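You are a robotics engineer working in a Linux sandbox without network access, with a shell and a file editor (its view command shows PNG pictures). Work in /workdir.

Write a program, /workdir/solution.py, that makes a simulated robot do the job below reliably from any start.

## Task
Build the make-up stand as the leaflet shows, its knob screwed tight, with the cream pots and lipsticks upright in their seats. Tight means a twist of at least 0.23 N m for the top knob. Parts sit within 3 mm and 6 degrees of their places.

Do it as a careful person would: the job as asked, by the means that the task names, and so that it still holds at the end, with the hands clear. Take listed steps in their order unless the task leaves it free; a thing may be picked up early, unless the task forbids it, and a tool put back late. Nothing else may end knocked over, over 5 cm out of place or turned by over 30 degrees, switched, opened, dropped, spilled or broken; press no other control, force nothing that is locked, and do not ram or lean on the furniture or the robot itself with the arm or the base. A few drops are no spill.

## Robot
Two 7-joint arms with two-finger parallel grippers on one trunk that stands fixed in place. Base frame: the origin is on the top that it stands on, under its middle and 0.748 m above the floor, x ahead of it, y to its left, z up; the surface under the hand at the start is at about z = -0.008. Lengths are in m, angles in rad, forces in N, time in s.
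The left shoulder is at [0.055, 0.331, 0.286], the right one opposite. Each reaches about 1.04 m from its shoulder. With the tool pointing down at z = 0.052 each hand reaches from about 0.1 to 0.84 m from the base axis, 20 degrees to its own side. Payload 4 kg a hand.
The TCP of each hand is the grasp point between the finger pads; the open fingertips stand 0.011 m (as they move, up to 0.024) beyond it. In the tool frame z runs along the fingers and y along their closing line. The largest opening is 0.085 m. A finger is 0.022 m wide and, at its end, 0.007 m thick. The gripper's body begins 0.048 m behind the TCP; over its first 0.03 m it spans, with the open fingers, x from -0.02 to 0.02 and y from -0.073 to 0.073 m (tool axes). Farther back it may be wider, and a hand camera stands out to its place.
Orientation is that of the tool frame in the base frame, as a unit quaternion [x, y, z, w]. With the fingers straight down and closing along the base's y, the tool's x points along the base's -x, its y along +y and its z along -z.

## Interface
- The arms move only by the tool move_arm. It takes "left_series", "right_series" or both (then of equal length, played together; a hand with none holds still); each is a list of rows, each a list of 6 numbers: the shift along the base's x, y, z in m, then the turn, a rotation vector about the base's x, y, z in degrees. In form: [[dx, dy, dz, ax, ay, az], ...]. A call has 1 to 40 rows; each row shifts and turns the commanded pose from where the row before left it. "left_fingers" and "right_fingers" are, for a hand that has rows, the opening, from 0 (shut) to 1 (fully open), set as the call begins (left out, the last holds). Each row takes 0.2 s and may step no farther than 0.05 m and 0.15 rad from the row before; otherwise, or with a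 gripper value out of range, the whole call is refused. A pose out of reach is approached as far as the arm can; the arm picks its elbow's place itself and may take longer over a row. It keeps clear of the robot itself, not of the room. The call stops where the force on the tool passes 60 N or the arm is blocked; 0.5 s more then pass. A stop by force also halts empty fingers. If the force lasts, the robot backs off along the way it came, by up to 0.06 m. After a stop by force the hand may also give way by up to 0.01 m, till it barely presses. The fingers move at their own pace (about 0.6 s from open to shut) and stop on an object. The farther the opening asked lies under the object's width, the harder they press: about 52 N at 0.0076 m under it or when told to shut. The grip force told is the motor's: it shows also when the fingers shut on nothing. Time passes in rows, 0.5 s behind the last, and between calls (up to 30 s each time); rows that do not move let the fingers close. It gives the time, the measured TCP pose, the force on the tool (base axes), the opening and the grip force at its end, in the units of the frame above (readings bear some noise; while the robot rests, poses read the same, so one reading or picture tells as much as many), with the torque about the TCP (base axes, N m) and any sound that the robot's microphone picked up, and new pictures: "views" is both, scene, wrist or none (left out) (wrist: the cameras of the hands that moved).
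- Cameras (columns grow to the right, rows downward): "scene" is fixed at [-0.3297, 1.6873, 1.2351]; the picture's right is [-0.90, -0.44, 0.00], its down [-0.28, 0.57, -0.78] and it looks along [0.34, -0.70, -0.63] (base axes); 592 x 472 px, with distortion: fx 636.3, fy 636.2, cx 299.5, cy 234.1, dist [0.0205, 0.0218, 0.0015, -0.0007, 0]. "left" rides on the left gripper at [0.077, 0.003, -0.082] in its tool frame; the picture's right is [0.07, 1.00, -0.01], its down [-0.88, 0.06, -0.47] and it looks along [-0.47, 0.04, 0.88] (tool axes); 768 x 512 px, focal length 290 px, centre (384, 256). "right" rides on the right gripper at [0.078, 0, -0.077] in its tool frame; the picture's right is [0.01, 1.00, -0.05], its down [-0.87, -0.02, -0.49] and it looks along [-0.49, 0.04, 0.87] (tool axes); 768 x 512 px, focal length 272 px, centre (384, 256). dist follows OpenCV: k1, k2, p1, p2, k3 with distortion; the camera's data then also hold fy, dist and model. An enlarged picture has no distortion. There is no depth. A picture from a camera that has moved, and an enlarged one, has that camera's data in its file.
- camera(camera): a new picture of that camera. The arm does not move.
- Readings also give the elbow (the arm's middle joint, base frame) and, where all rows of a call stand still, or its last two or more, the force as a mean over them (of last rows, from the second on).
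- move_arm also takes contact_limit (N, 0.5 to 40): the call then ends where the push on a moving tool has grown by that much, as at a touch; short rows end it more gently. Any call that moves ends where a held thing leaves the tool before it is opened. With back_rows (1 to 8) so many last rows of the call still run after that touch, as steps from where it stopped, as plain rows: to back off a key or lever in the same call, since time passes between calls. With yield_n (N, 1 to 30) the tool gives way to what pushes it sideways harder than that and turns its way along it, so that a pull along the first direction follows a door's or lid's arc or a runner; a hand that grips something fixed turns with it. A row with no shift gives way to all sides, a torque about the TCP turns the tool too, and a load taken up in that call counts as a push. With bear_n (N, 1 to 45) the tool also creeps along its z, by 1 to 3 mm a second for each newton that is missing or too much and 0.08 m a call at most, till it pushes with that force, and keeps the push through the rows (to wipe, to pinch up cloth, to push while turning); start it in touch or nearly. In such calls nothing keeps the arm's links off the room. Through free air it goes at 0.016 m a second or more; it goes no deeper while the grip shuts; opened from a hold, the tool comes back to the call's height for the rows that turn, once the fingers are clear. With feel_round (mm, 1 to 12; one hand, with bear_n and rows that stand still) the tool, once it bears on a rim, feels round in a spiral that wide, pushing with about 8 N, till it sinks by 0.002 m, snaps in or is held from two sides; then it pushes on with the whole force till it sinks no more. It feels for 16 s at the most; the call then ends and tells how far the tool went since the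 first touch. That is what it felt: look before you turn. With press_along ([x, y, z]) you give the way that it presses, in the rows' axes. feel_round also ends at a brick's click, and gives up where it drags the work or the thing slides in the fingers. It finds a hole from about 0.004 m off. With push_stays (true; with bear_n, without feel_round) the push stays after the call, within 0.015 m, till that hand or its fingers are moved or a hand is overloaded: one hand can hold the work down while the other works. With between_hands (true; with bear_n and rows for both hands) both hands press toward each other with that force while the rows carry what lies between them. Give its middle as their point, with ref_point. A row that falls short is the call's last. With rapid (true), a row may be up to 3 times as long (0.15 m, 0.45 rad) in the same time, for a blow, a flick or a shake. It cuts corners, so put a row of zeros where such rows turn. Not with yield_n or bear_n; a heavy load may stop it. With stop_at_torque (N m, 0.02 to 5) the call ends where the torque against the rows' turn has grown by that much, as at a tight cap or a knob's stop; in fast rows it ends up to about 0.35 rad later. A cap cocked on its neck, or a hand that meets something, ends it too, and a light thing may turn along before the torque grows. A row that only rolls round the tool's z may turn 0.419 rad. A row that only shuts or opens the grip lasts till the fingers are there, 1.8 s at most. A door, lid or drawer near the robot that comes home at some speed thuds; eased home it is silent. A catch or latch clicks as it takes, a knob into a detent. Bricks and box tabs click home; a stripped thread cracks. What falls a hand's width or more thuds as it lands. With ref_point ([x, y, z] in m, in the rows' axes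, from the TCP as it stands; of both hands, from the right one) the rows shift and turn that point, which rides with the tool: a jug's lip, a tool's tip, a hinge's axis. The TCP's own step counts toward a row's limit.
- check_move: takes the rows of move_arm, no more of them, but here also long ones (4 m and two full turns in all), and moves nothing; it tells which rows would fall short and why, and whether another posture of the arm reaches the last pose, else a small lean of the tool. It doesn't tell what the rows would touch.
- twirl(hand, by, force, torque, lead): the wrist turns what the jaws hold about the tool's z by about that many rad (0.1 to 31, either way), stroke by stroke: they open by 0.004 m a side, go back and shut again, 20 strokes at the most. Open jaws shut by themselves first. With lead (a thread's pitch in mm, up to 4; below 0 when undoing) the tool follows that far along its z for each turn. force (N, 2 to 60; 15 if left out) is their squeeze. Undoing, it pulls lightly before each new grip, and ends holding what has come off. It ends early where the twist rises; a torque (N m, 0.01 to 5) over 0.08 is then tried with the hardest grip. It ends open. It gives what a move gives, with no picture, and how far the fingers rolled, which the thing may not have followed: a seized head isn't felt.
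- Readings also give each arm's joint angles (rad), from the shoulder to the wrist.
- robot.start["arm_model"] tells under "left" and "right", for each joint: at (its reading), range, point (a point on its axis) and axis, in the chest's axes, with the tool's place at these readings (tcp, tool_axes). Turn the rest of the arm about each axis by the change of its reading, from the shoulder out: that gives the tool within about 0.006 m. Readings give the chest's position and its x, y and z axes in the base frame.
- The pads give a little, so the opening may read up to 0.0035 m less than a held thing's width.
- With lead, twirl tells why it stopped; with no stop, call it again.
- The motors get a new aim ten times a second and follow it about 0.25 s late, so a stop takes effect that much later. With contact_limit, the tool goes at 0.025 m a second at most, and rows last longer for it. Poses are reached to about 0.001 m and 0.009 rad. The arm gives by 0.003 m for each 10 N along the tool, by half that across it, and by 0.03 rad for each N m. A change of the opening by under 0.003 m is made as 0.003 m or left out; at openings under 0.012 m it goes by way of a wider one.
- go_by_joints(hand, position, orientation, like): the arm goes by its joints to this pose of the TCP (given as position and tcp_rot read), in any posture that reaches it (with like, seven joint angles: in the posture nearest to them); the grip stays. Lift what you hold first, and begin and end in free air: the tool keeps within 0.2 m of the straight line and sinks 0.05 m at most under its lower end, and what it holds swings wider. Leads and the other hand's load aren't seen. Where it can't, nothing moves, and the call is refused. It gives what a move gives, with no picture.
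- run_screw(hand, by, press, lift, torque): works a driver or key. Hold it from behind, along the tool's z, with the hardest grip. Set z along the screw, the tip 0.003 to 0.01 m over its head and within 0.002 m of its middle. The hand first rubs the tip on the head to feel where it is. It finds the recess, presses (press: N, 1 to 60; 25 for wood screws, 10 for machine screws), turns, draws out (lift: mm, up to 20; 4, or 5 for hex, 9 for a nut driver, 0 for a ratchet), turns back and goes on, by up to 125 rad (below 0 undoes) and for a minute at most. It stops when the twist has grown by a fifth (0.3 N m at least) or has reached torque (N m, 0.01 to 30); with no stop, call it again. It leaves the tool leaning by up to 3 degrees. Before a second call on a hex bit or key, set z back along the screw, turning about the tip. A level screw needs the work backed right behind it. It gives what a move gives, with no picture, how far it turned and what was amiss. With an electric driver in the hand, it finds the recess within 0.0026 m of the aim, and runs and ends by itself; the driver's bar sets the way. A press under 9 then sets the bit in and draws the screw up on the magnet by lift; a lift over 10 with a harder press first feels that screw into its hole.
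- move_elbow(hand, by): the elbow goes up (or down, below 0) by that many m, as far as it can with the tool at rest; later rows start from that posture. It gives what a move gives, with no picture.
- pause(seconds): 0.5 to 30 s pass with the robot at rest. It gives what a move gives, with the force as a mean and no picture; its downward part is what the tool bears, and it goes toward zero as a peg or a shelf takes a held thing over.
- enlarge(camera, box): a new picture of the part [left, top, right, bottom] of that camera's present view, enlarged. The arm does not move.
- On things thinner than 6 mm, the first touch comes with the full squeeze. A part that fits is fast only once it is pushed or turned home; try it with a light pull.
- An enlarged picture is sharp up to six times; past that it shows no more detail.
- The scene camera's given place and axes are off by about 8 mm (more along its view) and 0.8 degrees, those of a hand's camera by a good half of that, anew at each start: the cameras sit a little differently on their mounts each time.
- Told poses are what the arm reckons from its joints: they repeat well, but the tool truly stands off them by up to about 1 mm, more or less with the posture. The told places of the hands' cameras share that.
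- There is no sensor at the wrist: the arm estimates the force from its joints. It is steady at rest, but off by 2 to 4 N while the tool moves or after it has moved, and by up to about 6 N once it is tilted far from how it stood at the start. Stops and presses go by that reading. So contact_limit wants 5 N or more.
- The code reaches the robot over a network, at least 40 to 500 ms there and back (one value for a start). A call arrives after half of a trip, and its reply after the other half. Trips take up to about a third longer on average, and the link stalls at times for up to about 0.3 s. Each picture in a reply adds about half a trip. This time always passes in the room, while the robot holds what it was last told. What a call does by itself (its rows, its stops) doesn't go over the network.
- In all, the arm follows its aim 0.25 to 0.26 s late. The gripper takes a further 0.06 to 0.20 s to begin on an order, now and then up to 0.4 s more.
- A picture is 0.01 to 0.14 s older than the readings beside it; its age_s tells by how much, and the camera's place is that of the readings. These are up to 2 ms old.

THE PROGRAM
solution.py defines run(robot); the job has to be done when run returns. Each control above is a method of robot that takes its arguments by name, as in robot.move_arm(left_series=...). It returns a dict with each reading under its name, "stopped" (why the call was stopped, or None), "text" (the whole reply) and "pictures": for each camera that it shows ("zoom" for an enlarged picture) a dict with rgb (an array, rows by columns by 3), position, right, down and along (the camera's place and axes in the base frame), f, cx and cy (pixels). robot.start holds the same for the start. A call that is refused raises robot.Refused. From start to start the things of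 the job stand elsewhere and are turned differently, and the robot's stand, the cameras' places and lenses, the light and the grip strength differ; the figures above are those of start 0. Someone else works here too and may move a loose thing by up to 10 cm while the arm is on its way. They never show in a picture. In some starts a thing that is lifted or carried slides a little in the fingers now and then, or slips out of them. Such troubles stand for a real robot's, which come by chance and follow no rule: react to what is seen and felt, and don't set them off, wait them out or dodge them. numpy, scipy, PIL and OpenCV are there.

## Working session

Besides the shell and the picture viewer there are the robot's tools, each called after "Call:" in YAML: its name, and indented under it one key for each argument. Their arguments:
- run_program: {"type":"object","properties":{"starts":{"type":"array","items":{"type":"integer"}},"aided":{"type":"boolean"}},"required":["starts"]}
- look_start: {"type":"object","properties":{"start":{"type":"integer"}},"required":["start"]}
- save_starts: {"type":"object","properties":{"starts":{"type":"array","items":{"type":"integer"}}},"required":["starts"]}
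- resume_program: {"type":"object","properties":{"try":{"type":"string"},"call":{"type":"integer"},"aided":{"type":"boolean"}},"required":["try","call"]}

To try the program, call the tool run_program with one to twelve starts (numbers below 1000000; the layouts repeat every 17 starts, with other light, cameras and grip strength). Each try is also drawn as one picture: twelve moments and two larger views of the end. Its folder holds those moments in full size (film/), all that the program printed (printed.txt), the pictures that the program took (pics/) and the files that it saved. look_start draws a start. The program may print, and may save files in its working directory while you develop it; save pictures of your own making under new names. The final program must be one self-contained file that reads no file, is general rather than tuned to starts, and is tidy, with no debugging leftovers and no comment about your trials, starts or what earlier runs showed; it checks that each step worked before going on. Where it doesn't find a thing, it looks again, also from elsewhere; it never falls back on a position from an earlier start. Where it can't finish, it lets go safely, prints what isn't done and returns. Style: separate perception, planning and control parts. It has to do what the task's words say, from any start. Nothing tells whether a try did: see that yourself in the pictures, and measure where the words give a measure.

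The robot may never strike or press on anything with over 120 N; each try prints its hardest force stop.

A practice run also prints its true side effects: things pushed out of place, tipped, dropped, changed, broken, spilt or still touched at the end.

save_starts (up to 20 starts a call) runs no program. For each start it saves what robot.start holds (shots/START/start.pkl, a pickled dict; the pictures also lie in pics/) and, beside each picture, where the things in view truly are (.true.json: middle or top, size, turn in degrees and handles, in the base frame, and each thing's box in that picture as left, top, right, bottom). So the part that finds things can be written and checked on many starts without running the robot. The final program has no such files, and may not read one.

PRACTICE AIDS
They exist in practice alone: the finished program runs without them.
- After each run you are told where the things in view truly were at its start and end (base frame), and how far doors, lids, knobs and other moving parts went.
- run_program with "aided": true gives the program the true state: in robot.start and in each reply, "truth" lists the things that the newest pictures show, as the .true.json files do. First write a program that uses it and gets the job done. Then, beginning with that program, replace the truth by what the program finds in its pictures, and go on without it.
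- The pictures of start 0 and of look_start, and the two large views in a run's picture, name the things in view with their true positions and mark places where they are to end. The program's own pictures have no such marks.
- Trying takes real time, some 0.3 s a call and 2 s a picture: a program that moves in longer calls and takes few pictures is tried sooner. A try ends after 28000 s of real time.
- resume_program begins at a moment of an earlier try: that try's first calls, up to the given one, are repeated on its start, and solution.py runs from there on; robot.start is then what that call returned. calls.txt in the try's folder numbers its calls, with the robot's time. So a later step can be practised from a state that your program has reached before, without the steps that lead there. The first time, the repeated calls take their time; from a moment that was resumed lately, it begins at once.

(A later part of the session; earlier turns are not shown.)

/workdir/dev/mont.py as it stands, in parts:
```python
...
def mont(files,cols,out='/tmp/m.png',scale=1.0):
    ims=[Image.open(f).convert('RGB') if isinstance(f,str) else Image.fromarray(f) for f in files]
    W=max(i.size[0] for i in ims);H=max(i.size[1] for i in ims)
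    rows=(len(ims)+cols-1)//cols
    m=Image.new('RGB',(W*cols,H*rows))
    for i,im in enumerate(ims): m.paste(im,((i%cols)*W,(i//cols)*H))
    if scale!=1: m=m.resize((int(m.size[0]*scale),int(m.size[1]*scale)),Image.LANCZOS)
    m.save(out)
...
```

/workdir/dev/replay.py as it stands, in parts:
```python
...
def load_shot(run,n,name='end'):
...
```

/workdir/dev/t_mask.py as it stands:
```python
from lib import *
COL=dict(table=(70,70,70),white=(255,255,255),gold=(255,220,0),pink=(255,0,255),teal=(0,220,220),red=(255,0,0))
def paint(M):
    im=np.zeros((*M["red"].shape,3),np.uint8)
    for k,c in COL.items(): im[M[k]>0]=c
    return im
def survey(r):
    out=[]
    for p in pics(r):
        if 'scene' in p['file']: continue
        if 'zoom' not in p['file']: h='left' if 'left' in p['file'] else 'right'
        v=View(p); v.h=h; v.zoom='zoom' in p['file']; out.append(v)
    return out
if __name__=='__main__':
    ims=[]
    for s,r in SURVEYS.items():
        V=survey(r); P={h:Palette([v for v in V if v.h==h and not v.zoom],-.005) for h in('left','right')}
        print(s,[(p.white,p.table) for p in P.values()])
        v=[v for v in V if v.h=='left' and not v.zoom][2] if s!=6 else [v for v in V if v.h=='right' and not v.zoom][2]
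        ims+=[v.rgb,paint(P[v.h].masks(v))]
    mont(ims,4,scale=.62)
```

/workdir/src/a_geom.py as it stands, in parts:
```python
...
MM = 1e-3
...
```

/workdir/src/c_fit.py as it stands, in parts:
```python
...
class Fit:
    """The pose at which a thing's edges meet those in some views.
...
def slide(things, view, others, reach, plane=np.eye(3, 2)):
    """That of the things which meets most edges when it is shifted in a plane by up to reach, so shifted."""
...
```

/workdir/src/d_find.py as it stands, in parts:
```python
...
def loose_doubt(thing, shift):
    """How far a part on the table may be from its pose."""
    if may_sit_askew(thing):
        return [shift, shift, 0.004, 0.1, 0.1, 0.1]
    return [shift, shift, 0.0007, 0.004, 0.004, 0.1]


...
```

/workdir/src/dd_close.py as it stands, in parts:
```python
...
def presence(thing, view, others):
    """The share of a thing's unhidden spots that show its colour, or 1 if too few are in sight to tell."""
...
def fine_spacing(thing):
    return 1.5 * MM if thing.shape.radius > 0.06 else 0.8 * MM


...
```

View /tmp/m1.png

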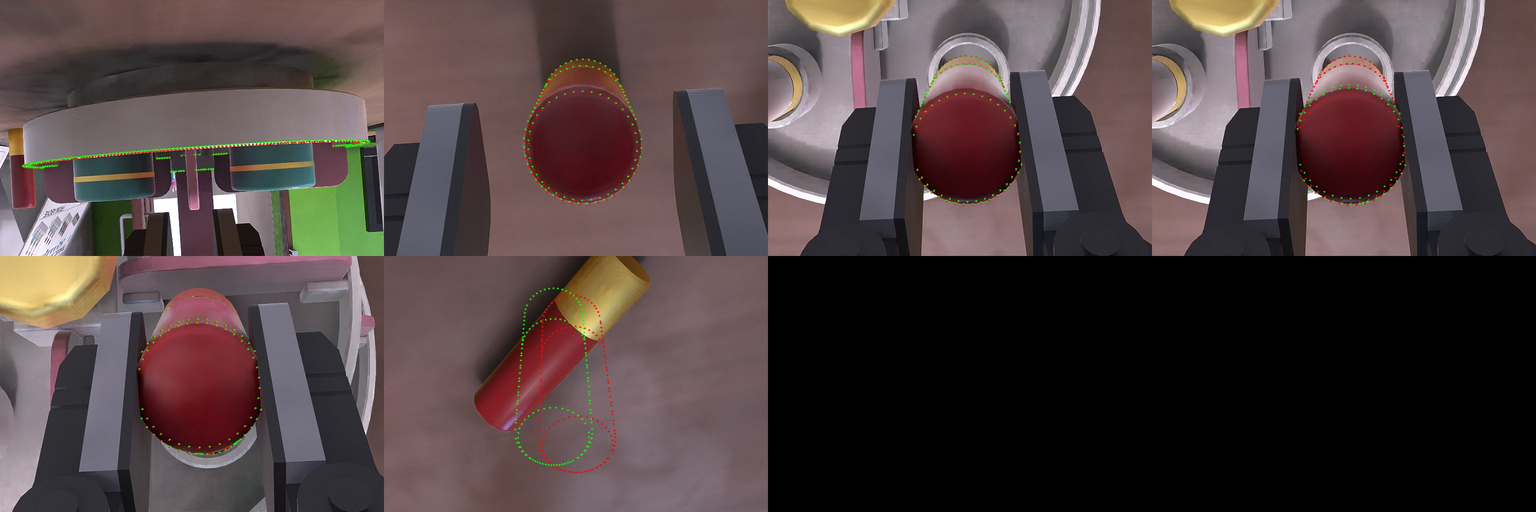

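View /tmp/m.png

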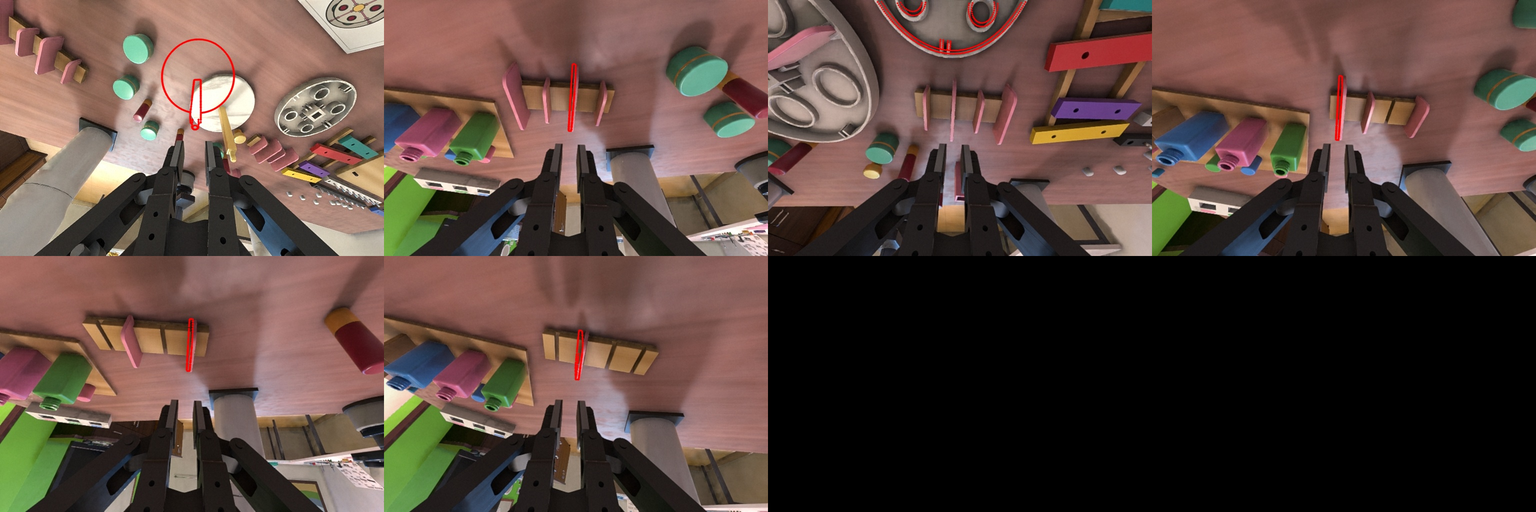

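```bash
cd /workdir; sed -n '1,/^def tumbled/p' src/d_find.py; cd dev; cat > tmp.py <<'EOF'
from replay import *
run='/workdir/runs/033_start39'; I=[]
for f in sorted(glob.glob(run+'/o/*gone.jpg')):
    s,v,t,o,_=load_shot(run,int(os.path.basename(f)[:3]))
    F=lambda t:Fit(t,[v],loose_doubt(t,.003),o,4*MM,spacing=2*fine_spacing(t))
    a,b=F(t),F(slide([t],v,o,.008)); print(t.kind,'%.2f'%presence(t,v,o),'%.2f %d | %.2f %d'%(a.quality,a.count,b.quality,b.count),(b.pose-t.pose)[:3,3])
    I+=[v.rgb,paint(v.masks)]
mont(I[2:6],2,scale=.8)
EOF
python tmp.py
```

```text
# =====================================================================================
# Perception: colours, and finding parts on the table
# =====================================================================================

def chroma(colours):
    """Logarithms of red and of blue over green, which light and shade hardly change."""
    logs = np.log(colours + 4)
    return logs[..., ::2] - logs[..., 1:2]


def commonest(values, width):
    """The middle of the densest cluster of two-dimensional values."""
    counts, first, second = np.histogram2d(*values.T, bins=150, range=[[-1.5, 1.5]] * 2)
    i, j = np.unravel_index(ndimage.gaussian_filter(counts, width / 0.02).argmax(), counts.shape)
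    return np.median(values[norm(values - [first[i], second[j]]) < 3 * width + 0.02], axis=0)


class Palette:
    """How white things and the bare table look to a camera, learnt from pairs of a wide and an enlarged view.

    Enlarged views have a colour cast of their own.
    """

    def __init__(self, pairs, level):
        wide, close = pairs[0]
        pixels = np.mgrid[0.02:1:0.005, 0.02:1:0.005].T * close.size
        near, far = (cv2.blur(sample(view.colours, spots), (5, 5)).reshape(-1, 3)
                     for view, spots in ((close, pixels), (wide, wide.project(close.on_level(pixels, level)))))
        lit = (near.min(1) > 20) & (np.maximum(near, far).max(1) < 245)
        terms = np.c_[chroma(near[lit]), np.ones(lit.sum())]
        self.cast = np.linalg.solve(terms.T @ terms + 5 * np.eye(3), terms.T @ (chroma(near[lit]) - chroma(far[lit])))
        spots = np.mgrid[0.1:0.8:0.01, -0.8:0.9:0.01, level:level + 1].reshape(3, -1).T
        colours, bright = [], []
        for view, _ in pairs:
            pixels = view.project(spots)
            colours.append(sample(view.colours, pixels[view.shows(pixels)]))
            bright.append(colours[-1].min(1) > np.percentile(colours[-1].min(1), 85))
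        colours, bright = np.vstack(colours), np.concatenate(bright)
        self.white = commonest(chroma(colours[bright]), 0.02)
        tints = chroma(colours[colours.max(1) > 45]) - self.white
        self.table = commonest(tints[tints[:, 0] - tints[:, 1] > 0.1], 0.04)

    def masks(self, view):
        """For each colour, the pixels that have it."""
        tints = chroma(view.colours)
        tints = np.float32(tints - self.white - view.enlarged * (tints @ self.cast[:2] + self.cast[2]))
        red, blue = tints[..., 0], tints[..., 1]
        along, across = np.moveaxis(tints @ np.float32([unit(self.table), unit(self.table)[::-1] * [-1, 1]]).T, -1, 0)
        strength = along / norm(self.table)
        wooden = (strength > 0.5) & (strength < 1.6) & (np.abs(across) < 0.05 + 0.09 * along)
        light = np.log(view.colours.sum(-1) + 12)
        shrunk = [cv2.resize(np.float32(image), None, fx=1 / 8, fy=1 / 8, interpolation=cv2.INTER_AREA)
                  for image in (light * wooden, wooden)]
        total, share = (cv2.GaussianBlur(image, (0, 0), 8) for image in shrunk)
        lighter = light - cv2.resize(total / np.maximum(share, 1e-6), tuple(view.size))
        redder = red + blue - self.table.sum()
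        masks = {"table": wooden & (lighter < 0.3) & (lighter > -0.9),
                 "white": (np.hypot(red, blue) < 0.14) & (strength < 0.5),
                 "teal": red < -0.18,
                 "red": (red > 0.55) & (redder > 0.3),
                 "pink": (red > 0.16) & (red < 0.9) & (blue > -0.12) & (redder > 0.14) & (across > 0.06),
                 "gold": (blue - red < -0.15) & (blue < -0.12) & (red > -0.12) & (red < 0.45) & (~wooden | (lighter > 0.3))}
        masks["white or gold"] = cv2.morphologyEx(np.uint8(masks["white"] | masks["gold"]), cv2.MORPH_CLOSE, np.ones((7, 7), np.uint8))
        return {colour: cv2.morphologyEx(np.uint8(mask), cv2.MORPH_OPEN, np.ones((3, 3), np.uint8))
                for colour, mask in masks.items()}


def blobs(view, mask, height, core):
    """The patches of a mask below the camera, as if they lay at a height, where they are wider than twice core.

    Yields the middle, the direction, half the length and half the width of each.
    """
    reach, step = 0.8 * (view.eye[2] - height), max(MM, core / 20)
    corner, cells = np.r_[view.eye[:2] - reach, height], max(int(2 * reach / step), 3)
    flat = np.pad(view.laid_flat(mask, corner, step, (cells, cells))[1:-1, 1:-1], 1)
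    outlines = cv2.findContours(flat, cv2.RETR_LIST, cv2.CHAIN_APPROX_SIMPLE)[0]
    for outline in outlines:
        if cv2.contourArea(outline) * step ** 2 < (4 * core) ** 2:
            cv2.fillPoly(flat, [outline], 1)
    depth = cv2.distanceTransform(flat, cv2.DIST_L2, 5) * step
    labels, _ = ndimage.label(depth > core)
    for number, window in enumerate(ndimage.find_objects(labels), 1):
        inside = labels[window] == number
        points = (np.argwhere(inside) + [window[0].start, window[1].start]) * step + corner[:2]
        spread = points - points.mean(0)
        along = np.linalg.eigh(spread.T @ spread)[1][:, 1]
        yield (np.r_[points.mean(0), height], math.atan2(along[1], along[0]), np.ptp(spread @ along) / 2 + core,
               depth[window][inside].max())


def guesses(kind, shape, view, level):
    """Rough poses of a part, standing or lying on a level, that would explain patches of its colour."""
    for rest in shape.rests:
        patch = apply(rest, shape.patch)
        centre, (long, wide, high) = (patch.max(0) + patch.min(0)) / 2, np.ptp(patch, axis=0) / 2
        least, most = min(long, wide), max(long, wide)
        for middle, direction, length, width in blobs(view, view.masks[shape.colour], level + centre[2], 0.6 * least):
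            smear = high * np.abs((middle - view.eye) @ rot_z(direction)) / (view.eye[2] - middle[2]) + 4 * MM
            if 0.75 * most < length < 1.1 * math.hypot(long, wide) + smear[0] and 0.75 * least < width < 1.2 * least + smear[1]:
                if rest is not shape.rests[0]:
                    turns = np.arange(0, 360, 180 if most > 1.6 * least else 20)
                elif shape.symmetry == 4:
                    turns = np.arange(0, 90, 5 if shape.radius > 0.05 else 10)
                else:
                    turns = np.zeros(1)
                yield [Thing(kind, shape, upright(*middle, direction + turn) @ shifted(rest, -centre)) for turn in turns * DEG]


def evidence(view, colour, known):
    """How much each pixel of a view from above speaks for or against an unknown part of a colour.

    Where a known thing is, it speaks little against it, and not at all for it if that thing may show the colour.
    """
    alike = {"gold": ("teal", "red", "table", "white or gold"), "pink": ("red",), "red": ("pink",), "teal": ()}
    alike = (colour, "black", *alike.get(colour, ("white", "white or gold")))
    least, most = (np.full(view.size[::-1], value, np.float32) for value in (-1, 1))
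    pieces = [(apply(thing.pose, solid.corners), thing) for thing in (*known, *view.screens) for solid in thing.shape.solids]
    for corners, thing in sorted(pieces, key=lambda piece: piece[0][:, 2].max()):
        cells = np.clip(view.project(corners), -1e4, 1e4)[:, ::-1]
        fill(least, cells, -0.2, rim=2)
        fill(most, cells, float(thing.shape.colour not in alike), rim=2)
    return np.clip(2 * np.float32(cv2.erode(view.masks[colour], np.ones((3, 3), np.uint8))) - 1, least, most)


def tumbled(thing, starts, views, images, level):
foot 0.57 0.06 227 | 0.08 229 [-0.008 -0.001 -0.   ]
long divider 0.00 0.44 187 | 0.97 187 [ 0.001 -0.004  0.003]
small tier 1.00 0.35 181 | 0.95 190 [-0.004  0.    -0.   ]
long divider 0.00 0.47 202 | 0.92 194 [ 0.001 -0.007  0.003]
short divider 0.00 0.52 125 | 0.93 129 [-0.002 -0.004  0.   ]
short divider 0.03 0.29 134 | 0.95 123 [ 0.005 -0.01   0.005]
```

View /tmp/m.png

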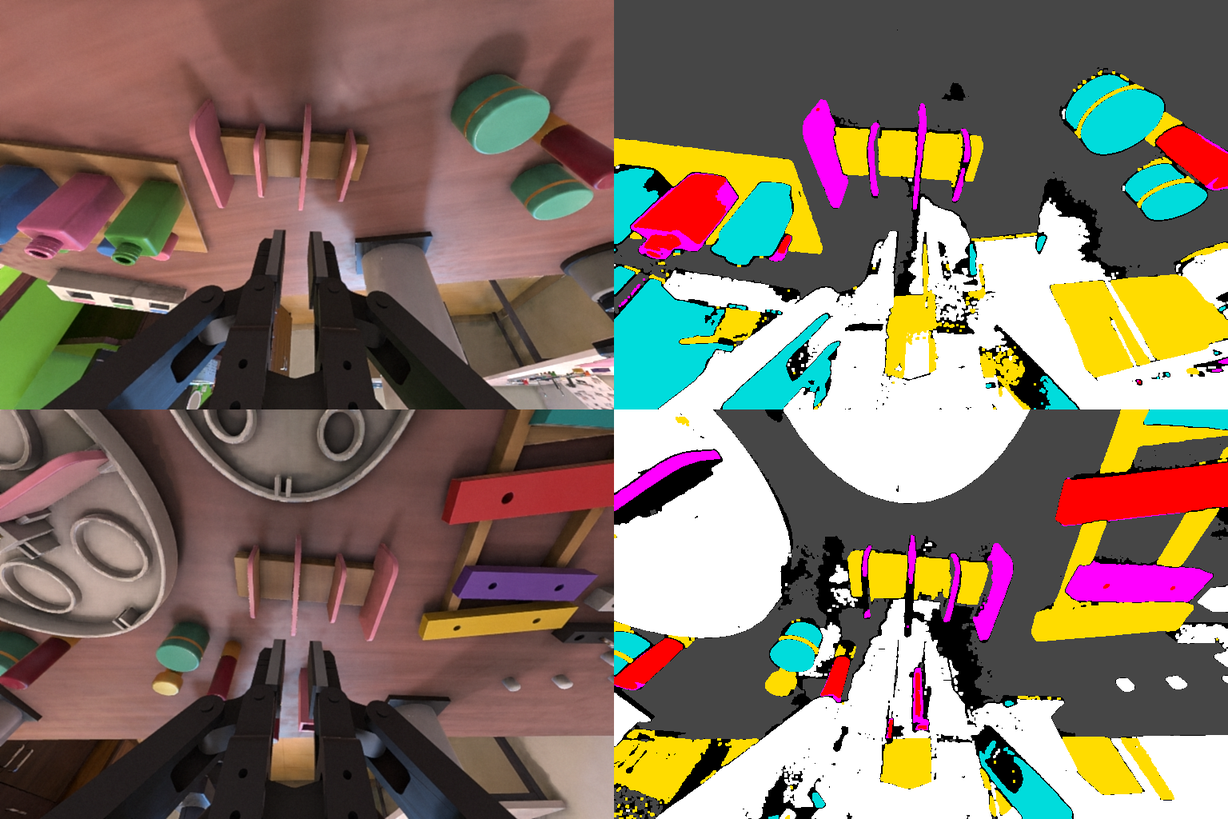

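```bash
cd /workdir && wc -l src/* && cat src/dd_close.py
```

```text
   127 src/a_geom.py
   290 src/b_shapes.py
   213 src/c_fit.py
   400 src/d_find.py
    87 src/dd_close.py
   144 src/e_scene.py
    82 src/f_kin.py
   203 src/g_space.py
   355 src/h_plan.py
   205 src/i_arm.py
   228 src/j_scout.py
   262 src/k_handler.py
   148 src/l_job.py
  2744 total
# =====================================================================================
# Perception: parts from close by
# =====================================================================================

def presence(thing, view, others):
    """The share of a thing's unhidden spots that show its colour, or 1 if too few are in sight to tell."""
    patch = thing.shape.patch
    points = apply(thing.pose, np.vstack([patch.mean(0) + share * (patch[::len(patch) // 30 + 1] - patch.mean(0)) for share in (0.4, 0.8)]))
    seen = in_sight(points, view, others)
    mask = cv2.dilate(view.masks[thing.shape.colour], np.ones((5, 5), np.uint8))
    return sample(mask, view.project(points[seen])).mean() if seen.mean() > 0.3 else 1.0


def bears_out(fit, thing, view, others, least):
    """Whether a fit shows that the thing is there: by most of its edges, or by a least share of them and its colour."""
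    return fit.quality > 0.8 or (fit.quality > least and presence(thing.at(fit.pose), view, others) > 0.3)


def is_gone(thing, view, others):
    """Whether a view shows that a thing is not where it was."""
    small = thing.shape.radius < 0.06
    if small and presence(thing, view, others) > 0.15:
        return False
    fit = Fit(thing, [view], loose_doubt(thing, 0.003), others, 4 * MM, spacing=2 * fine_spacing(thing))
    return fit.quality < 0.6 if small else fit.count > 120 and fit.quality < 0.4


def refound(thing, views, others, first):
    """A loose thing as close views show it, or None if it is not there. Later views only shift it on its level."""
    turns = [0] if not thing.shape.symmetry else range(-42, 43, 3) if first and thing.kind in ("foot", "sleeve") else (-3, 0, 3)
    doubt = loose_doubt(thing, 0.003) if first else [0.002, 0.002, 0.0002, 0.002, 0.002, 0.05]
    starts = [slide(turned(thing, turns), views[-1], others, 6 * MM)]
    if first and "divider" in thing.kind:
        starts = itertools.chain(starts, other_stances(starts[0], views, others))
    fit = best_of(Fit(start, views, doubt, others, spacing=fine_spacing(thing)) for start in starts)
    shot("find", views[-1], thing, fit, others)  #dev
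    return thing.at(fit.pose) if bears_out(fit, thing, views[-1], others, 0.5 if thing.shape.symmetry else 0.35) else None


def other_stances(divider, views, others):
    """Ways in which a divider may sit that look much alike from afar: leaning, raised, shifted or turned over."""
    axes = divider.pose[:3, :3]
    square = rot(np.cross(axes @ axes[2].round(), UP)) @ axes if norm(axes[2] - axes[2].round()) < 20 * DEG else axes
    for lean, flip in itertools.product((0, -9, 9, -4.5, 4.5), (UPRIGHT, ON_HEAD)):
        stance = divider.at(pose(divider.middle, square @ rot_x(lean * DEG) @ flip) @ pose(-UP * divider.shape.height / 2))
        for view, plane in [(views[-1], np.eye(3, 2)), (views[0], stance.pose[:3, :3:2])] * 2:
            stance = slide([stance], view, others, 7 * MM, plane)
        yield stance


def fine_spacing(thing):
    return 1.5 * MM if thing.shape.radius > 0.06 else 0.8 * MM


def grip_axes(tool):
    """Axes of which the second is the fingers' closing line and the third points upward."""
    level = unit(np.cross(tool[:3, 1], UP))
    return np.c_[level, tool[:3, 1], np.cross(level, tool[:3, 1])]


def steady_in_grip(thing, view, others, tool):
    """The fit of a thing that sits between the fingers about as it is thought to."""
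    fit = Fit(thing, [view], [0.0007, 0.0007, 0.0002, 0.01, 0.008, 0.01], others, 2 * MM, grip_axes(tool), spacing=fine_spacing(thing))
    shot("held", view, thing, fit, others)  #dev
    return fit


def slid_in_grip(thing, view, others, tool):
    """The fit of a thing that may have slid and swung between the fingers. A tier may also droop."""
    axes, droop, reach = grip_axes(tool), *((0.05, 4 * MM) if "tier" in thing.kind else (0.004, 2 * MM))
    swung = [thing.at(tool @ pose(axes=rot_y(angle * DEG)) @ inverse(tool) @ thing.pose) for angle in range(-20, 21, 4)]
    fit = Fit(slide(swung, view, others, 0.012, axes[:, ::2]), [view], [0.003, 0.0003, 0.003, droop, 0.1, 0.004], others, reach,
              axes, spacing=fine_spacing(thing))
    shot("slid", view, thing, fit, others)  #dev
    return fit


def as_left(thing, views, others):
    """A thing that has just been let go as close views show it, or None if it is not there."""
    for start in (thing, slide([thing.at(raised(thing.pose, up * MM)) for up in range(0, 25, 4)], views[0], others, 6 * MM)):
        fit = Fit(start, views, [0.001] * 3 + [0.03] * 3, others, 2.5 * MM, spacing=fine_spacing(thing))
        shot("left", views[0], thing, fit, others)  #dev
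        if bears_out(fit, thing, views[0], others, 0.6 if thing.shape.symmetry else 0.45):
            return thing.at(fit.pose)
    return None
```

```bash
cd /workdir && cat src/k_handler.py
```

```text
# =====================================================================================
# Control: picking up, putting down and screwing
# =====================================================================================

class Handler(Scout):
    """Handles parts, guided by the camera of the hand that does it."""

    # Where to try after each look if a part does not go in: mm across and along the fingers' closing line.
    NUDGES = [[(0, 0), (0, 0), (1, 0), (-1, 0)],
              [(0, 0), (0, 0.8), (0, -0.8), (2, 0), (-2, 0)],
              [(0, 0), (1.2, 0.8), (-1.2, -0.8), (1.2, -0.8), (-1.2, 0.8)]]
    TIGHT = 0.42  # N m; well above what is asked, as the reading is rough
    STROKE, PITCH = 4.8, 1.25  # of the wrist in rad, of the knob's thread in mm

    def _hover(self, options, height, opening=None, **manner):
        """Goes to a height above the first of the options that can be reached, and returns that option."""
        tools = [raised(option.tool, height) for option in options[:12]]
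        above = [option._replace(tool=tool, joints=option.arm.kinematics.follow([option.joints], tool[None], 6)[0][0])
                 for option, tool in zip(options, tools)]
        taken = self.go(above, opening, **manner)
        return taken._replace(tool=raised(taken.tool, -height))

    def _views_of(self, arm, thing):
        """A close view of a thing below the hand, and before that one from aside if it may sit askew."""
        views, above = [], arm.pose
        if may_sit_askew(thing) and self.shift(arm, [above[:3, 1] * side + UP * up for up in (0, 0.05) for side in (0.08, -0.08, 0.05, -0.05)]):
            views.append(arm.look(thing.corners))
            arm.move(above)
        return views + [arm.look(thing.corners)]

    def _refind(self, thing, views, first):
        found = refound(self.scene.settled(thing) if first else thing, views, self.scene.near(thing), first)
        if not found:
            self.scene.lose([thing])
            raise Trouble(f"the {thing.kind} is no longer where it was")
        thing.pose = self.scene.settled(found).pose

    def pick(self, transfer):
        _, arm, thing, hold, grasp, joints = transfer
        note("PICK", arm.name, thing.kind, thing.middle, "cost %.1f lean %.0f" % (transfer.cost, 180 - tilt_of(grasp) / DEG))  #dev
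        self._hover([Option(0, arm, thing.pose @ grasp, joints)], HOVER, hold.opening, wary=len(self.scene.filled) < 2)
        self.check_below(arm)
        planned = thing.pose
        self._refind(thing, self._views_of(arm, thing), first=True)
        if gap(planned, thing.pose)[1] > 20 * DEG or not self.planner.can_grip(self.scene, transfer):
            raise Trouble(f"the {thing.kind} needs another grip than it seemed to")
        arm.move(hold.withdrawn(thing.pose @ grasp, thing, 0.01))
        self._refind(thing, [arm.look(thing.corners)], first=False)
        arm.move(hold.withdrawn(thing.pose @ grasp, thing, 0.003))
        if arm.feel(raised(thing.pose @ grasp, -hold.plunge)) > 3 * MM:
            raise Trouble(f"the fingers met something on their way to the {thing.kind}")
        load = thing.at(inverse(arm.pose) @ thing.pose)
        if not (arm.grip_gently if thing.kind == "pot" else arm.grip)(hold.width):
            arm.open_to(hold.opening)
            raise Trouble(f"the fingers did not get hold of the {thing.kind}")
        self.scene.lose([thing])
        arm.load, arm.hold = load, hold
        arm.move(raised(arm.pose, 0.012), raised(arm.pose, 0.04))

    def shove(self, thing, options, shift):
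        """Slides a thing along with shut fingers, which push it from behind or else bear on it."""
        _, arm, tool, _ = self._hover(options, HOVER, 0.0)
        note("SHOVE", arm.name, thing.kind, shift, apply(inverse(thing.pose), apply(tool, UP * .024)))  #dev
        self.scene.lose([thing])
        on_top = (apply(tool, UP * finger_reach(0)) - thing.middle) @ shift > 0
        arm.feel(raised(tool, -3 * MM * on_top))
        for way in [-4.5 * MM * UP] * int(on_top) + [shift, 0.008 * (UP - unit(shift))]:
            arm.feel(shifted(arm.pose, way), 15)

    def _check_load(self, arm, may_slide=True, in_doubt=False):
        """Looks how the load sits in the fingers. It counts as having slid only if that fits clearly better.

        The hand's own camera sees a divider that is gripped by its faces only edge on, so there the other hand's has to tell.
        """
        held, others = arm.held, self.scene.near(arm.held)
        view = arm.look(held.corners, of_load=True)
        fit = steady_in_grip(held, view, others, arm.pose)
        if "divider" in held.kind and not arm.hold.plunge:
            side_view = may_slide and (in_doubt or fit.weakest < 0.5) and self._view_from_aside(arm)
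            if side_view and (slid := slid_in_grip(held, side_view, others, arm.pose)).quality > 0.6:
                fit = steady_in_grip(held.at(slid.pose), view, others, arm.pose)
        elif may_slide and fit.weakest < 0.8:
            slid = slid_in_grip(held, view, others, arm.pose)
            if slid.support > 0.97 * fit.support and slid.quality + slid.weakest > fit.quality + fit.weakest + 0.2:
                note("SLID")  #dev
                fit = slid
        if fit.quality > 0.3 or fit.count < 20:
            arm.load = held.at(inverse(arm.pose) @ fit.pose)

    def _view_from_aside(self, holder):
        """A close view of an arm's load from the other hand, or None if that cannot get one."""
        try:
            arm = self.go(self.planner.side_looks(self.scene, holder), LOOKING_WIDTH, make_way=False).arm
        except NoRoute:
            return None
        view = arm.look(holder.held.corners, 0.02)
        view.screens += holder.outlook(holder.pose).screens[:1]
        self.rest(arm)
        return view

    def _carry(self, arm, goal, symmetry, height):
        """Takes the load to a height above a goal, and returns the like turn in which it arrives."""
        tools = goal @ like_turns(symmetry) @ inverse(arm.load.pose)
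        options = self.planner.options(arm, self.planner.space(self.scene), tools, hand_balls(arm.hold.opening), height, -3 * MM)
        return inverse(goal) @ self._hover(by_cost(options), height).tool @ arm.load.pose

    @staticmethod
    def _lower(arm, goal, entry):
        """Takes the load down to a goal, by feel from where it may meet something."""
        tool = goal @ inverse(arm.load.pose)
        if arm.pose[2, 3] > tool[2, 3] + entry + 0.015:
            arm.move(raised(tool, entry + 0.012))
        arm.move(raised(tool, entry + 0.004))
        arm.feel(raised(tool, -MM))

    @staticmethod
    def release(arm):
        """Lets go of the load, lifts the fingers clear of it, and returns it."""
        thing, arm.load = arm.held, None
        arm.open_to(arm.hold.opening)
        arm.rise_to(arm.hold.withdrawn(arm.pose, thing, 0.02)[2, 3])
        return thing

    def set_down(self, arm, goal):
        """Stands the load on the table."""
        note("SET DOWN", arm.name, arm.load.kind, goal[:3, 3])  #dev
        goal = goal @ self._carry(arm, goal, arm.load.shape.symmetry, HOVER)
        self._check_load(arm)
        self._lower(arm, goal, 0.01)
        self._check_load(arm, may_slide="divider" not in arm.load.kind)
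        if (gap(arm.held.pose, goal) > [5 * MM, 5 * DEG]).any():
            raise Trouble(f"something is in the way where the {arm.load.kind} was to stand")
        self.scene.take_in(self.release(arm))

    def _sight_stand(self, arm, place):
        """Finds the stand anew with the loaded hand above a place. A tier in the hand has to be held aside for that."""
        scene, above = self.scene, arm.pose
        anchors = [scene.part_at(anchor) for anchor in scene.anchors(place)]
        if "tier" in place.kind:
            marks = [anchors[0].corners[::9], apply(scene.stand, np.outer(np.linspace(110, STUD_TOP, 9), UP) * scene.unit)]
            shifts = [heading(turn * DEG) * way for turn in range(0, 360, 30) for way in (0.1, 0.14, 0.18)]
            self.shift(arm, sorted(shifts, key=lambda shift: 3 * norm(shift) - sum(
                in_sight(points, arm.outlook(shifted(above, shift))).mean() for points in marks)))
            if place.kind == "large tier":
                self.check_below(arm)
        for anchor in scene.anchors(place):
            if not scene.sight_stand(anchor, place, arm.look(scene.telling_corners(anchor))):
                raise Trouble(f"the {anchor.kind} is not where it was")
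        if arm.pose is not above:
            arm.move(above)

    def _work_in(self, arm, place, goal, nudges):
        """Lowers the load at each of the nudges till it is down, or so deep that it will settle. Tells whether it is."""
        closing, entry, enough = arm.pose[:3, 1], place.entry, 2.5 * MM
        for across, along in nudges:
            self._lower(arm, shifted(goal, (across * np.cross(closing, UP) + along * closing) * MM), entry)
            self._check_load(arm, may_slide=place.kind == "pot")
            entry = arm.held.pose[2, 3] - goal[2, 3]
            note("DOWN", place.kind, across, along, "off", (difference(arm.held.pose, goal) / np.repeat([MM, DEG], 3)).round(1))  #dev
            if entry < enough:
                return True
            enough = np.clip(0.3 * (place.entry - place.proud), 2.5 * MM, 8 * MM)
            arm.rise_to(arm.pose[2, 3] + 0.008)
        return False

    def insert(self, arm, place):
        """Puts the load into its place on the stand."""
        scene = self.scene
        note("INSERT", arm.name, place.kind, scene.places.index(place))  #dev
        turn = self._carry(arm, scene.goal(place), arm.load.shape.symmetry, place.entry + 0.03)
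        height = arm.pose[2, 3]
        for attempt, nudges in enumerate(self.NUDGES):
            self._check_load(arm, in_doubt=attempt > 0)
            self._sight_stand(arm, place)
            goal = scene.goal(place) @ turn
            if self._work_in(arm, place, goal, nudges):
                break
            arm.rise_to(height)
        else:
            raise Trouble(f"the {place.kind} does not go into its place")
        part = self.release(arm).at(goal)
        others = scene.near(part)
        scene.filled.append(place)
        found = as_left(part, self._views_of(arm, part), others)
        note("LEFT", place.kind, "off", (difference((found or part).pose, goal) / np.repeat([MM, DEG], 3)).round(1))  #dev
        if not found or not scene.sits_well(found, place):
            scene.filled.remove(place)
            if not found:
                raise Dropped(part, "did not stay in its place")
            scene.take_in(found)
            raise Trouble(f"the {place.kind} does not sit well")

    def _straddle(self, option):
        """Puts the fingers loosely round a long divider, which keeps the stand from turning."""
        scene, arm = self.scene, option.arm
        tier = scene.steps[1][0]
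        tool = inverse(scene.stand) @ option.tool
        self.go([option._replace(tool=option.tool @ pose(-STRADDLING_WAY * UP))], STRADDLING_WIDTH)
        if not scene.sight_stand(tier, Place("hand", tool), arm.look(scene.telling_corners(tier))):
            raise Trouble("the large tier is not where it was")
        arm.move(scene.stand @ tool @ pose(-STRADDLING_WAY * UP))
        arm.way_out = arm.pose
        if arm.feel(scene.stand @ tool) > 5 * MM:
            raise Trouble("the fingers met something on their way to hold the stand")
        arm.open_to(7.5 * MM)

    def tighten(self, place):
        """Screws the knob down with one hand while the other holds the stand."""
        scene, plan = self.scene, self.planner.screwing(self.scene)
        if not plan:
            raise NoRoute("the hands have no room to screw the knob down")
        holding, turning = plan
        arm, hold = turning.arm, holds(scene.part_at(place), scene.unit)[0]
        note("TIGHTEN", arm.name, holding.cost, turning.cost)  #dev
        self._straddle(holding)
        self._hover([turning], HOVER, hold.opening, make_way=False)
        axes, free_twists = turning.tool[:3, :3], []
        grip_height = hold.grasps[hold.costs.argmin()][2, 3]
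        knob = self._sight_knob(arm, place)
        arm.move(hold.withdrawn(pose(knob + UP * grip_height, axes), scene.part_at(place).at(pose(knob)), 0.005))
        for _ in range(14):
            arm.roll(arm.room_to_roll() - self.STROKE - 0.5, 0.4)
            if arm.feel(pose(knob + UP * grip_height, tool_axes(yaw_of(arm.pose)))) > 3 * MM or not arm.grip(hold.width):
                raise Trouble("the fingers did not get hold of the knob")
            sink = min(self.STROKE / (2 * math.pi) * self.PITCH * scene.unit, max(knob[2] - scene.part_at(place).pose[2, 3], 0))
            arm.roll(self.STROKE, 0.12, sink, stop_at_torque=0.3)
            free_twists += [] if arm.stopped else [arm.twist]
            tight = arm.stopped and arm.inch_round(np.median(free_twists or [0]) + self.TIGHT)
            arm.open_to(hold.opening)
            if tight:
                arm.rise_to(arm.pose[2, 3] + HOVER)
                if self._sight_knob(arm, place)[2] > scene.part_at(place).pose[2, 3] + 3 * MM:
                    raise Trouble("the knob binds before it is down")
                return
            knob = knob - UP * sink
        raise Trouble("the knob does not get tight")

    def _sight_knob(self, arm, place):
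        """Where the knob is on its thread."""
        scene, tier = self.scene, self.scene.anchors(place)[0]
        if not scene.sight_stand(tier, place, arm.look(scene.telling_corners(tier)), range(-12, 7, 3)):
            raise Trouble("the small tier is not where it was")
        seated, others = scene.part_at(place), scene.built(but=place)
        view = arm.look(seated.corners, 0.02)
        start = slide([seated.at(raised(seated.pose, up)) for up in np.arange(0, place.proud + 2 * MM, MM)], view, others, 0.5 * MM)
        fit = Fit(start, [view], [0.0005, 0.0005, 0.002, 0.003, 0.003, 0.003], others, 2 * MM, spacing=fine_spacing(start))
        shot("knob", view, seated, fit, others)  #dev
        if not bears_out(fit, seated, view, others, 0.35):
            scene.filled.remove(place)
            raise Dropped(seated, "has come off")
        return fit.pose[:3, 3]

    def back_off(self, arm):
        """Takes an arm out of whatever it was doing."""
        if arm.way_out is not None:
            way_out, arm.way_out = arm.way_out, None
            arm.open_to(STRADDLING_WIDTH)
            arm.move(way_out)
        elif not arm.load and arm.squeeze > 0.5:
            arm.open_to(arm.width + 0.01)
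```

```bash
cd /workdir && cat src/l_job.py
```

```text
# =====================================================================================
# The job
# =====================================================================================

class Job:
    """Works through the leaflet. What comes next follows from the scene, so any step can be tried again."""

    PATIENCE = 60  # how many steps may pass without the stand growing; one that fails counts three times

    def __init__(self, robot):
        self.handler = Handler(robot)
        self.planner = self.handler.planner
        self.explored = self.sought = self.sited = self.tight = self.finished = False

    @property
    def scene(self):
        return self.handler.scene

    def run(self):
        idle = grown = 0
        while not self.finished and idle < self.PATIENCE:
            self.planner.variety = 0.15 * max(idle - 8, 0)
            try:
                self._advance()
                size = len(self.scene.filled) + self.tight
                idle, grown = (0, size) if size > grown else (idle + 1, grown)
            except Trouble as trouble:
                idle, self.sought = idle + 3, False
                print(f"Trying again: {trouble}.")
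                note("TROUBLE", trouble); keep(None, self.handler)  #dev
                if isinstance(trouble, Dropped):
                    self.scene.lose([trouble.thing])
                    self.scene.stand_sure = False
        if not self.finished:
            self._give_up()

    def _advance(self):
        handler, scene = self.handler, self.scene
        for arm in handler.arms:
            handler.back_off(arm)
        if not self.explored:
            handler.explore()
            self.explored = True
        elif len(scene.filled) == 1 and not scene.stand_sure:
            scene.lose(scene.built())
            scene.filled, self.sited = [], False
        elif scene.missing(handler.loads) and not self.sought:
            handler.search()
            self.sought = True
        elif scene.filled and not scene.stand_sure:
            handler.find_stand()
        elif handler.loads:
            self._put_away(next(arm for arm in handler.arms if arm.load))
        elif len(scene.filled) < 2 and self._prepare_site():
            return
        elif scene.knob_place in scene.filled and not self.tight:
            handler.tighten(scene.knob_place)
            self.tight, scene.stand_sure = True, False
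        elif scene.open_places():
            self._fill(scene.open_places())
        else:
            for arm in handler.arms:
                handler.rest(arm)
            self.finished = True

    def _stock(self, kind):
        if not self.scene.stock(kind):
            raise Trouble(f"a {kind} is nowhere to be seen")
        return self.scene.stock(kind)

    def _prepare_site(self):
        """Does the next thing that is needed for the foot to stand ready and clear, and tells whether there was one."""
        scene = self.scene
        if not self.sited:
            scene.stand, self.sited = self.planner.site(scene, self._stock("foot")[0]), True
            note("SITE", scene.stand[:3, 3], yaw_of(scene.stand))  #dev
        clutter = [thing for thing in self.planner.in_the_way(scene, scene.stand) if thing in scene.loose]
        if clutter:
            self._set_aside(clutter)
        elif scene.filled and (move := self.planner.staging(scene, self.planner.shut_in(scene))):
            self._move(*move)
        elif not scene.filled:
            foot = self._stock("foot")[0]
            if foot.pose is not scene.stand:
                self.sited = False
                self._move(self.planner.transfers(scene, [foot], [scene.stand], HOVER)[0][0], scene.stand)
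            scene.lose(scene.stock("foot"))
            scene.filled.append(scene.places[0])
            self.sited = True
            self.handler.find_stand()
        else:
            return False
        return True

    def _move(self, transfer, goal):
        if transfer is NO_TRANSFER:
            raise NoRoute("no hand can move the part")
        self.handler.pick(transfer)
        self.handler.set_down(transfer.arm, goal)

    def _set_aside(self, things, places=()):
        """Moves one of the things to a free spot, from which it can be taken to one of the places."""
        scene, planner = self.scene, self.planner
        move = planner.staging(scene, things, places)
        for thing in things:
            if not move and thing.tipped and (shove := planner.shove(scene, thing)):
                self.sought = False
                return self.handler.shove(thing, *shove)
        move = move or planner.staging(scene, planner.hindrances(scene, things + [scene.part_at(place) for place in places]))
        if not move:
            self.handler.look_round(things)
            raise NoRoute(f"no hand has room to move the {things[0].kind}")
        return self._move(*move)

    def _fill(self, places):
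        pairs = self.planner.pairings(self.scene, places)
        if pairs:
            transfer, place = pairs[0]
            self.handler.pick(transfer)
            self.handler.insert(transfer.arm, place)
        else:
            self._set_aside(self._stock(places[0].kind), places)

    def _put_away(self, arm):
        """Frees a hand of a part that could not be built in."""
        spots = self.planner.free_spots(self.scene, arm.load.shape.radius, arm.pose[:3, 3])
        for axes, spot in itertools.product((UPRIGHT, ON_SIDE, ON_FACE), spots):
            for goal in resting_poses(arm.load.shape, axes, spot):
                with contextlib.suppress(NoRoute):
                    return self.handler.set_down(arm, goal)
        raise NoRoute(f"there is no room to put the {arm.load.kind} down")

    def _give_up(self):
        for arm in self.handler.arms:
            with contextlib.suppress(Trouble):
                self.handler.back_off(arm)
                if arm.load:
                    arm.feel(raised(arm.pose, self.scene.room.level - arm.held.corners[:, 2].min()))
                    self.handler.release(arm)
        for arm in self.handler.arms:
            with contextlib.suppress(Trouble):
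                self.handler.rest(arm)
        undone = Counter(place.kind for place in self.scene.places if place not in self.scene.filled)
        print("Not done:", ", ".join([f"{count} x {kind}" for kind, count in undone.items()] + ["tightening the knob"] * (not self.tight)))


def run(robot):
    Job(robot).run()
```

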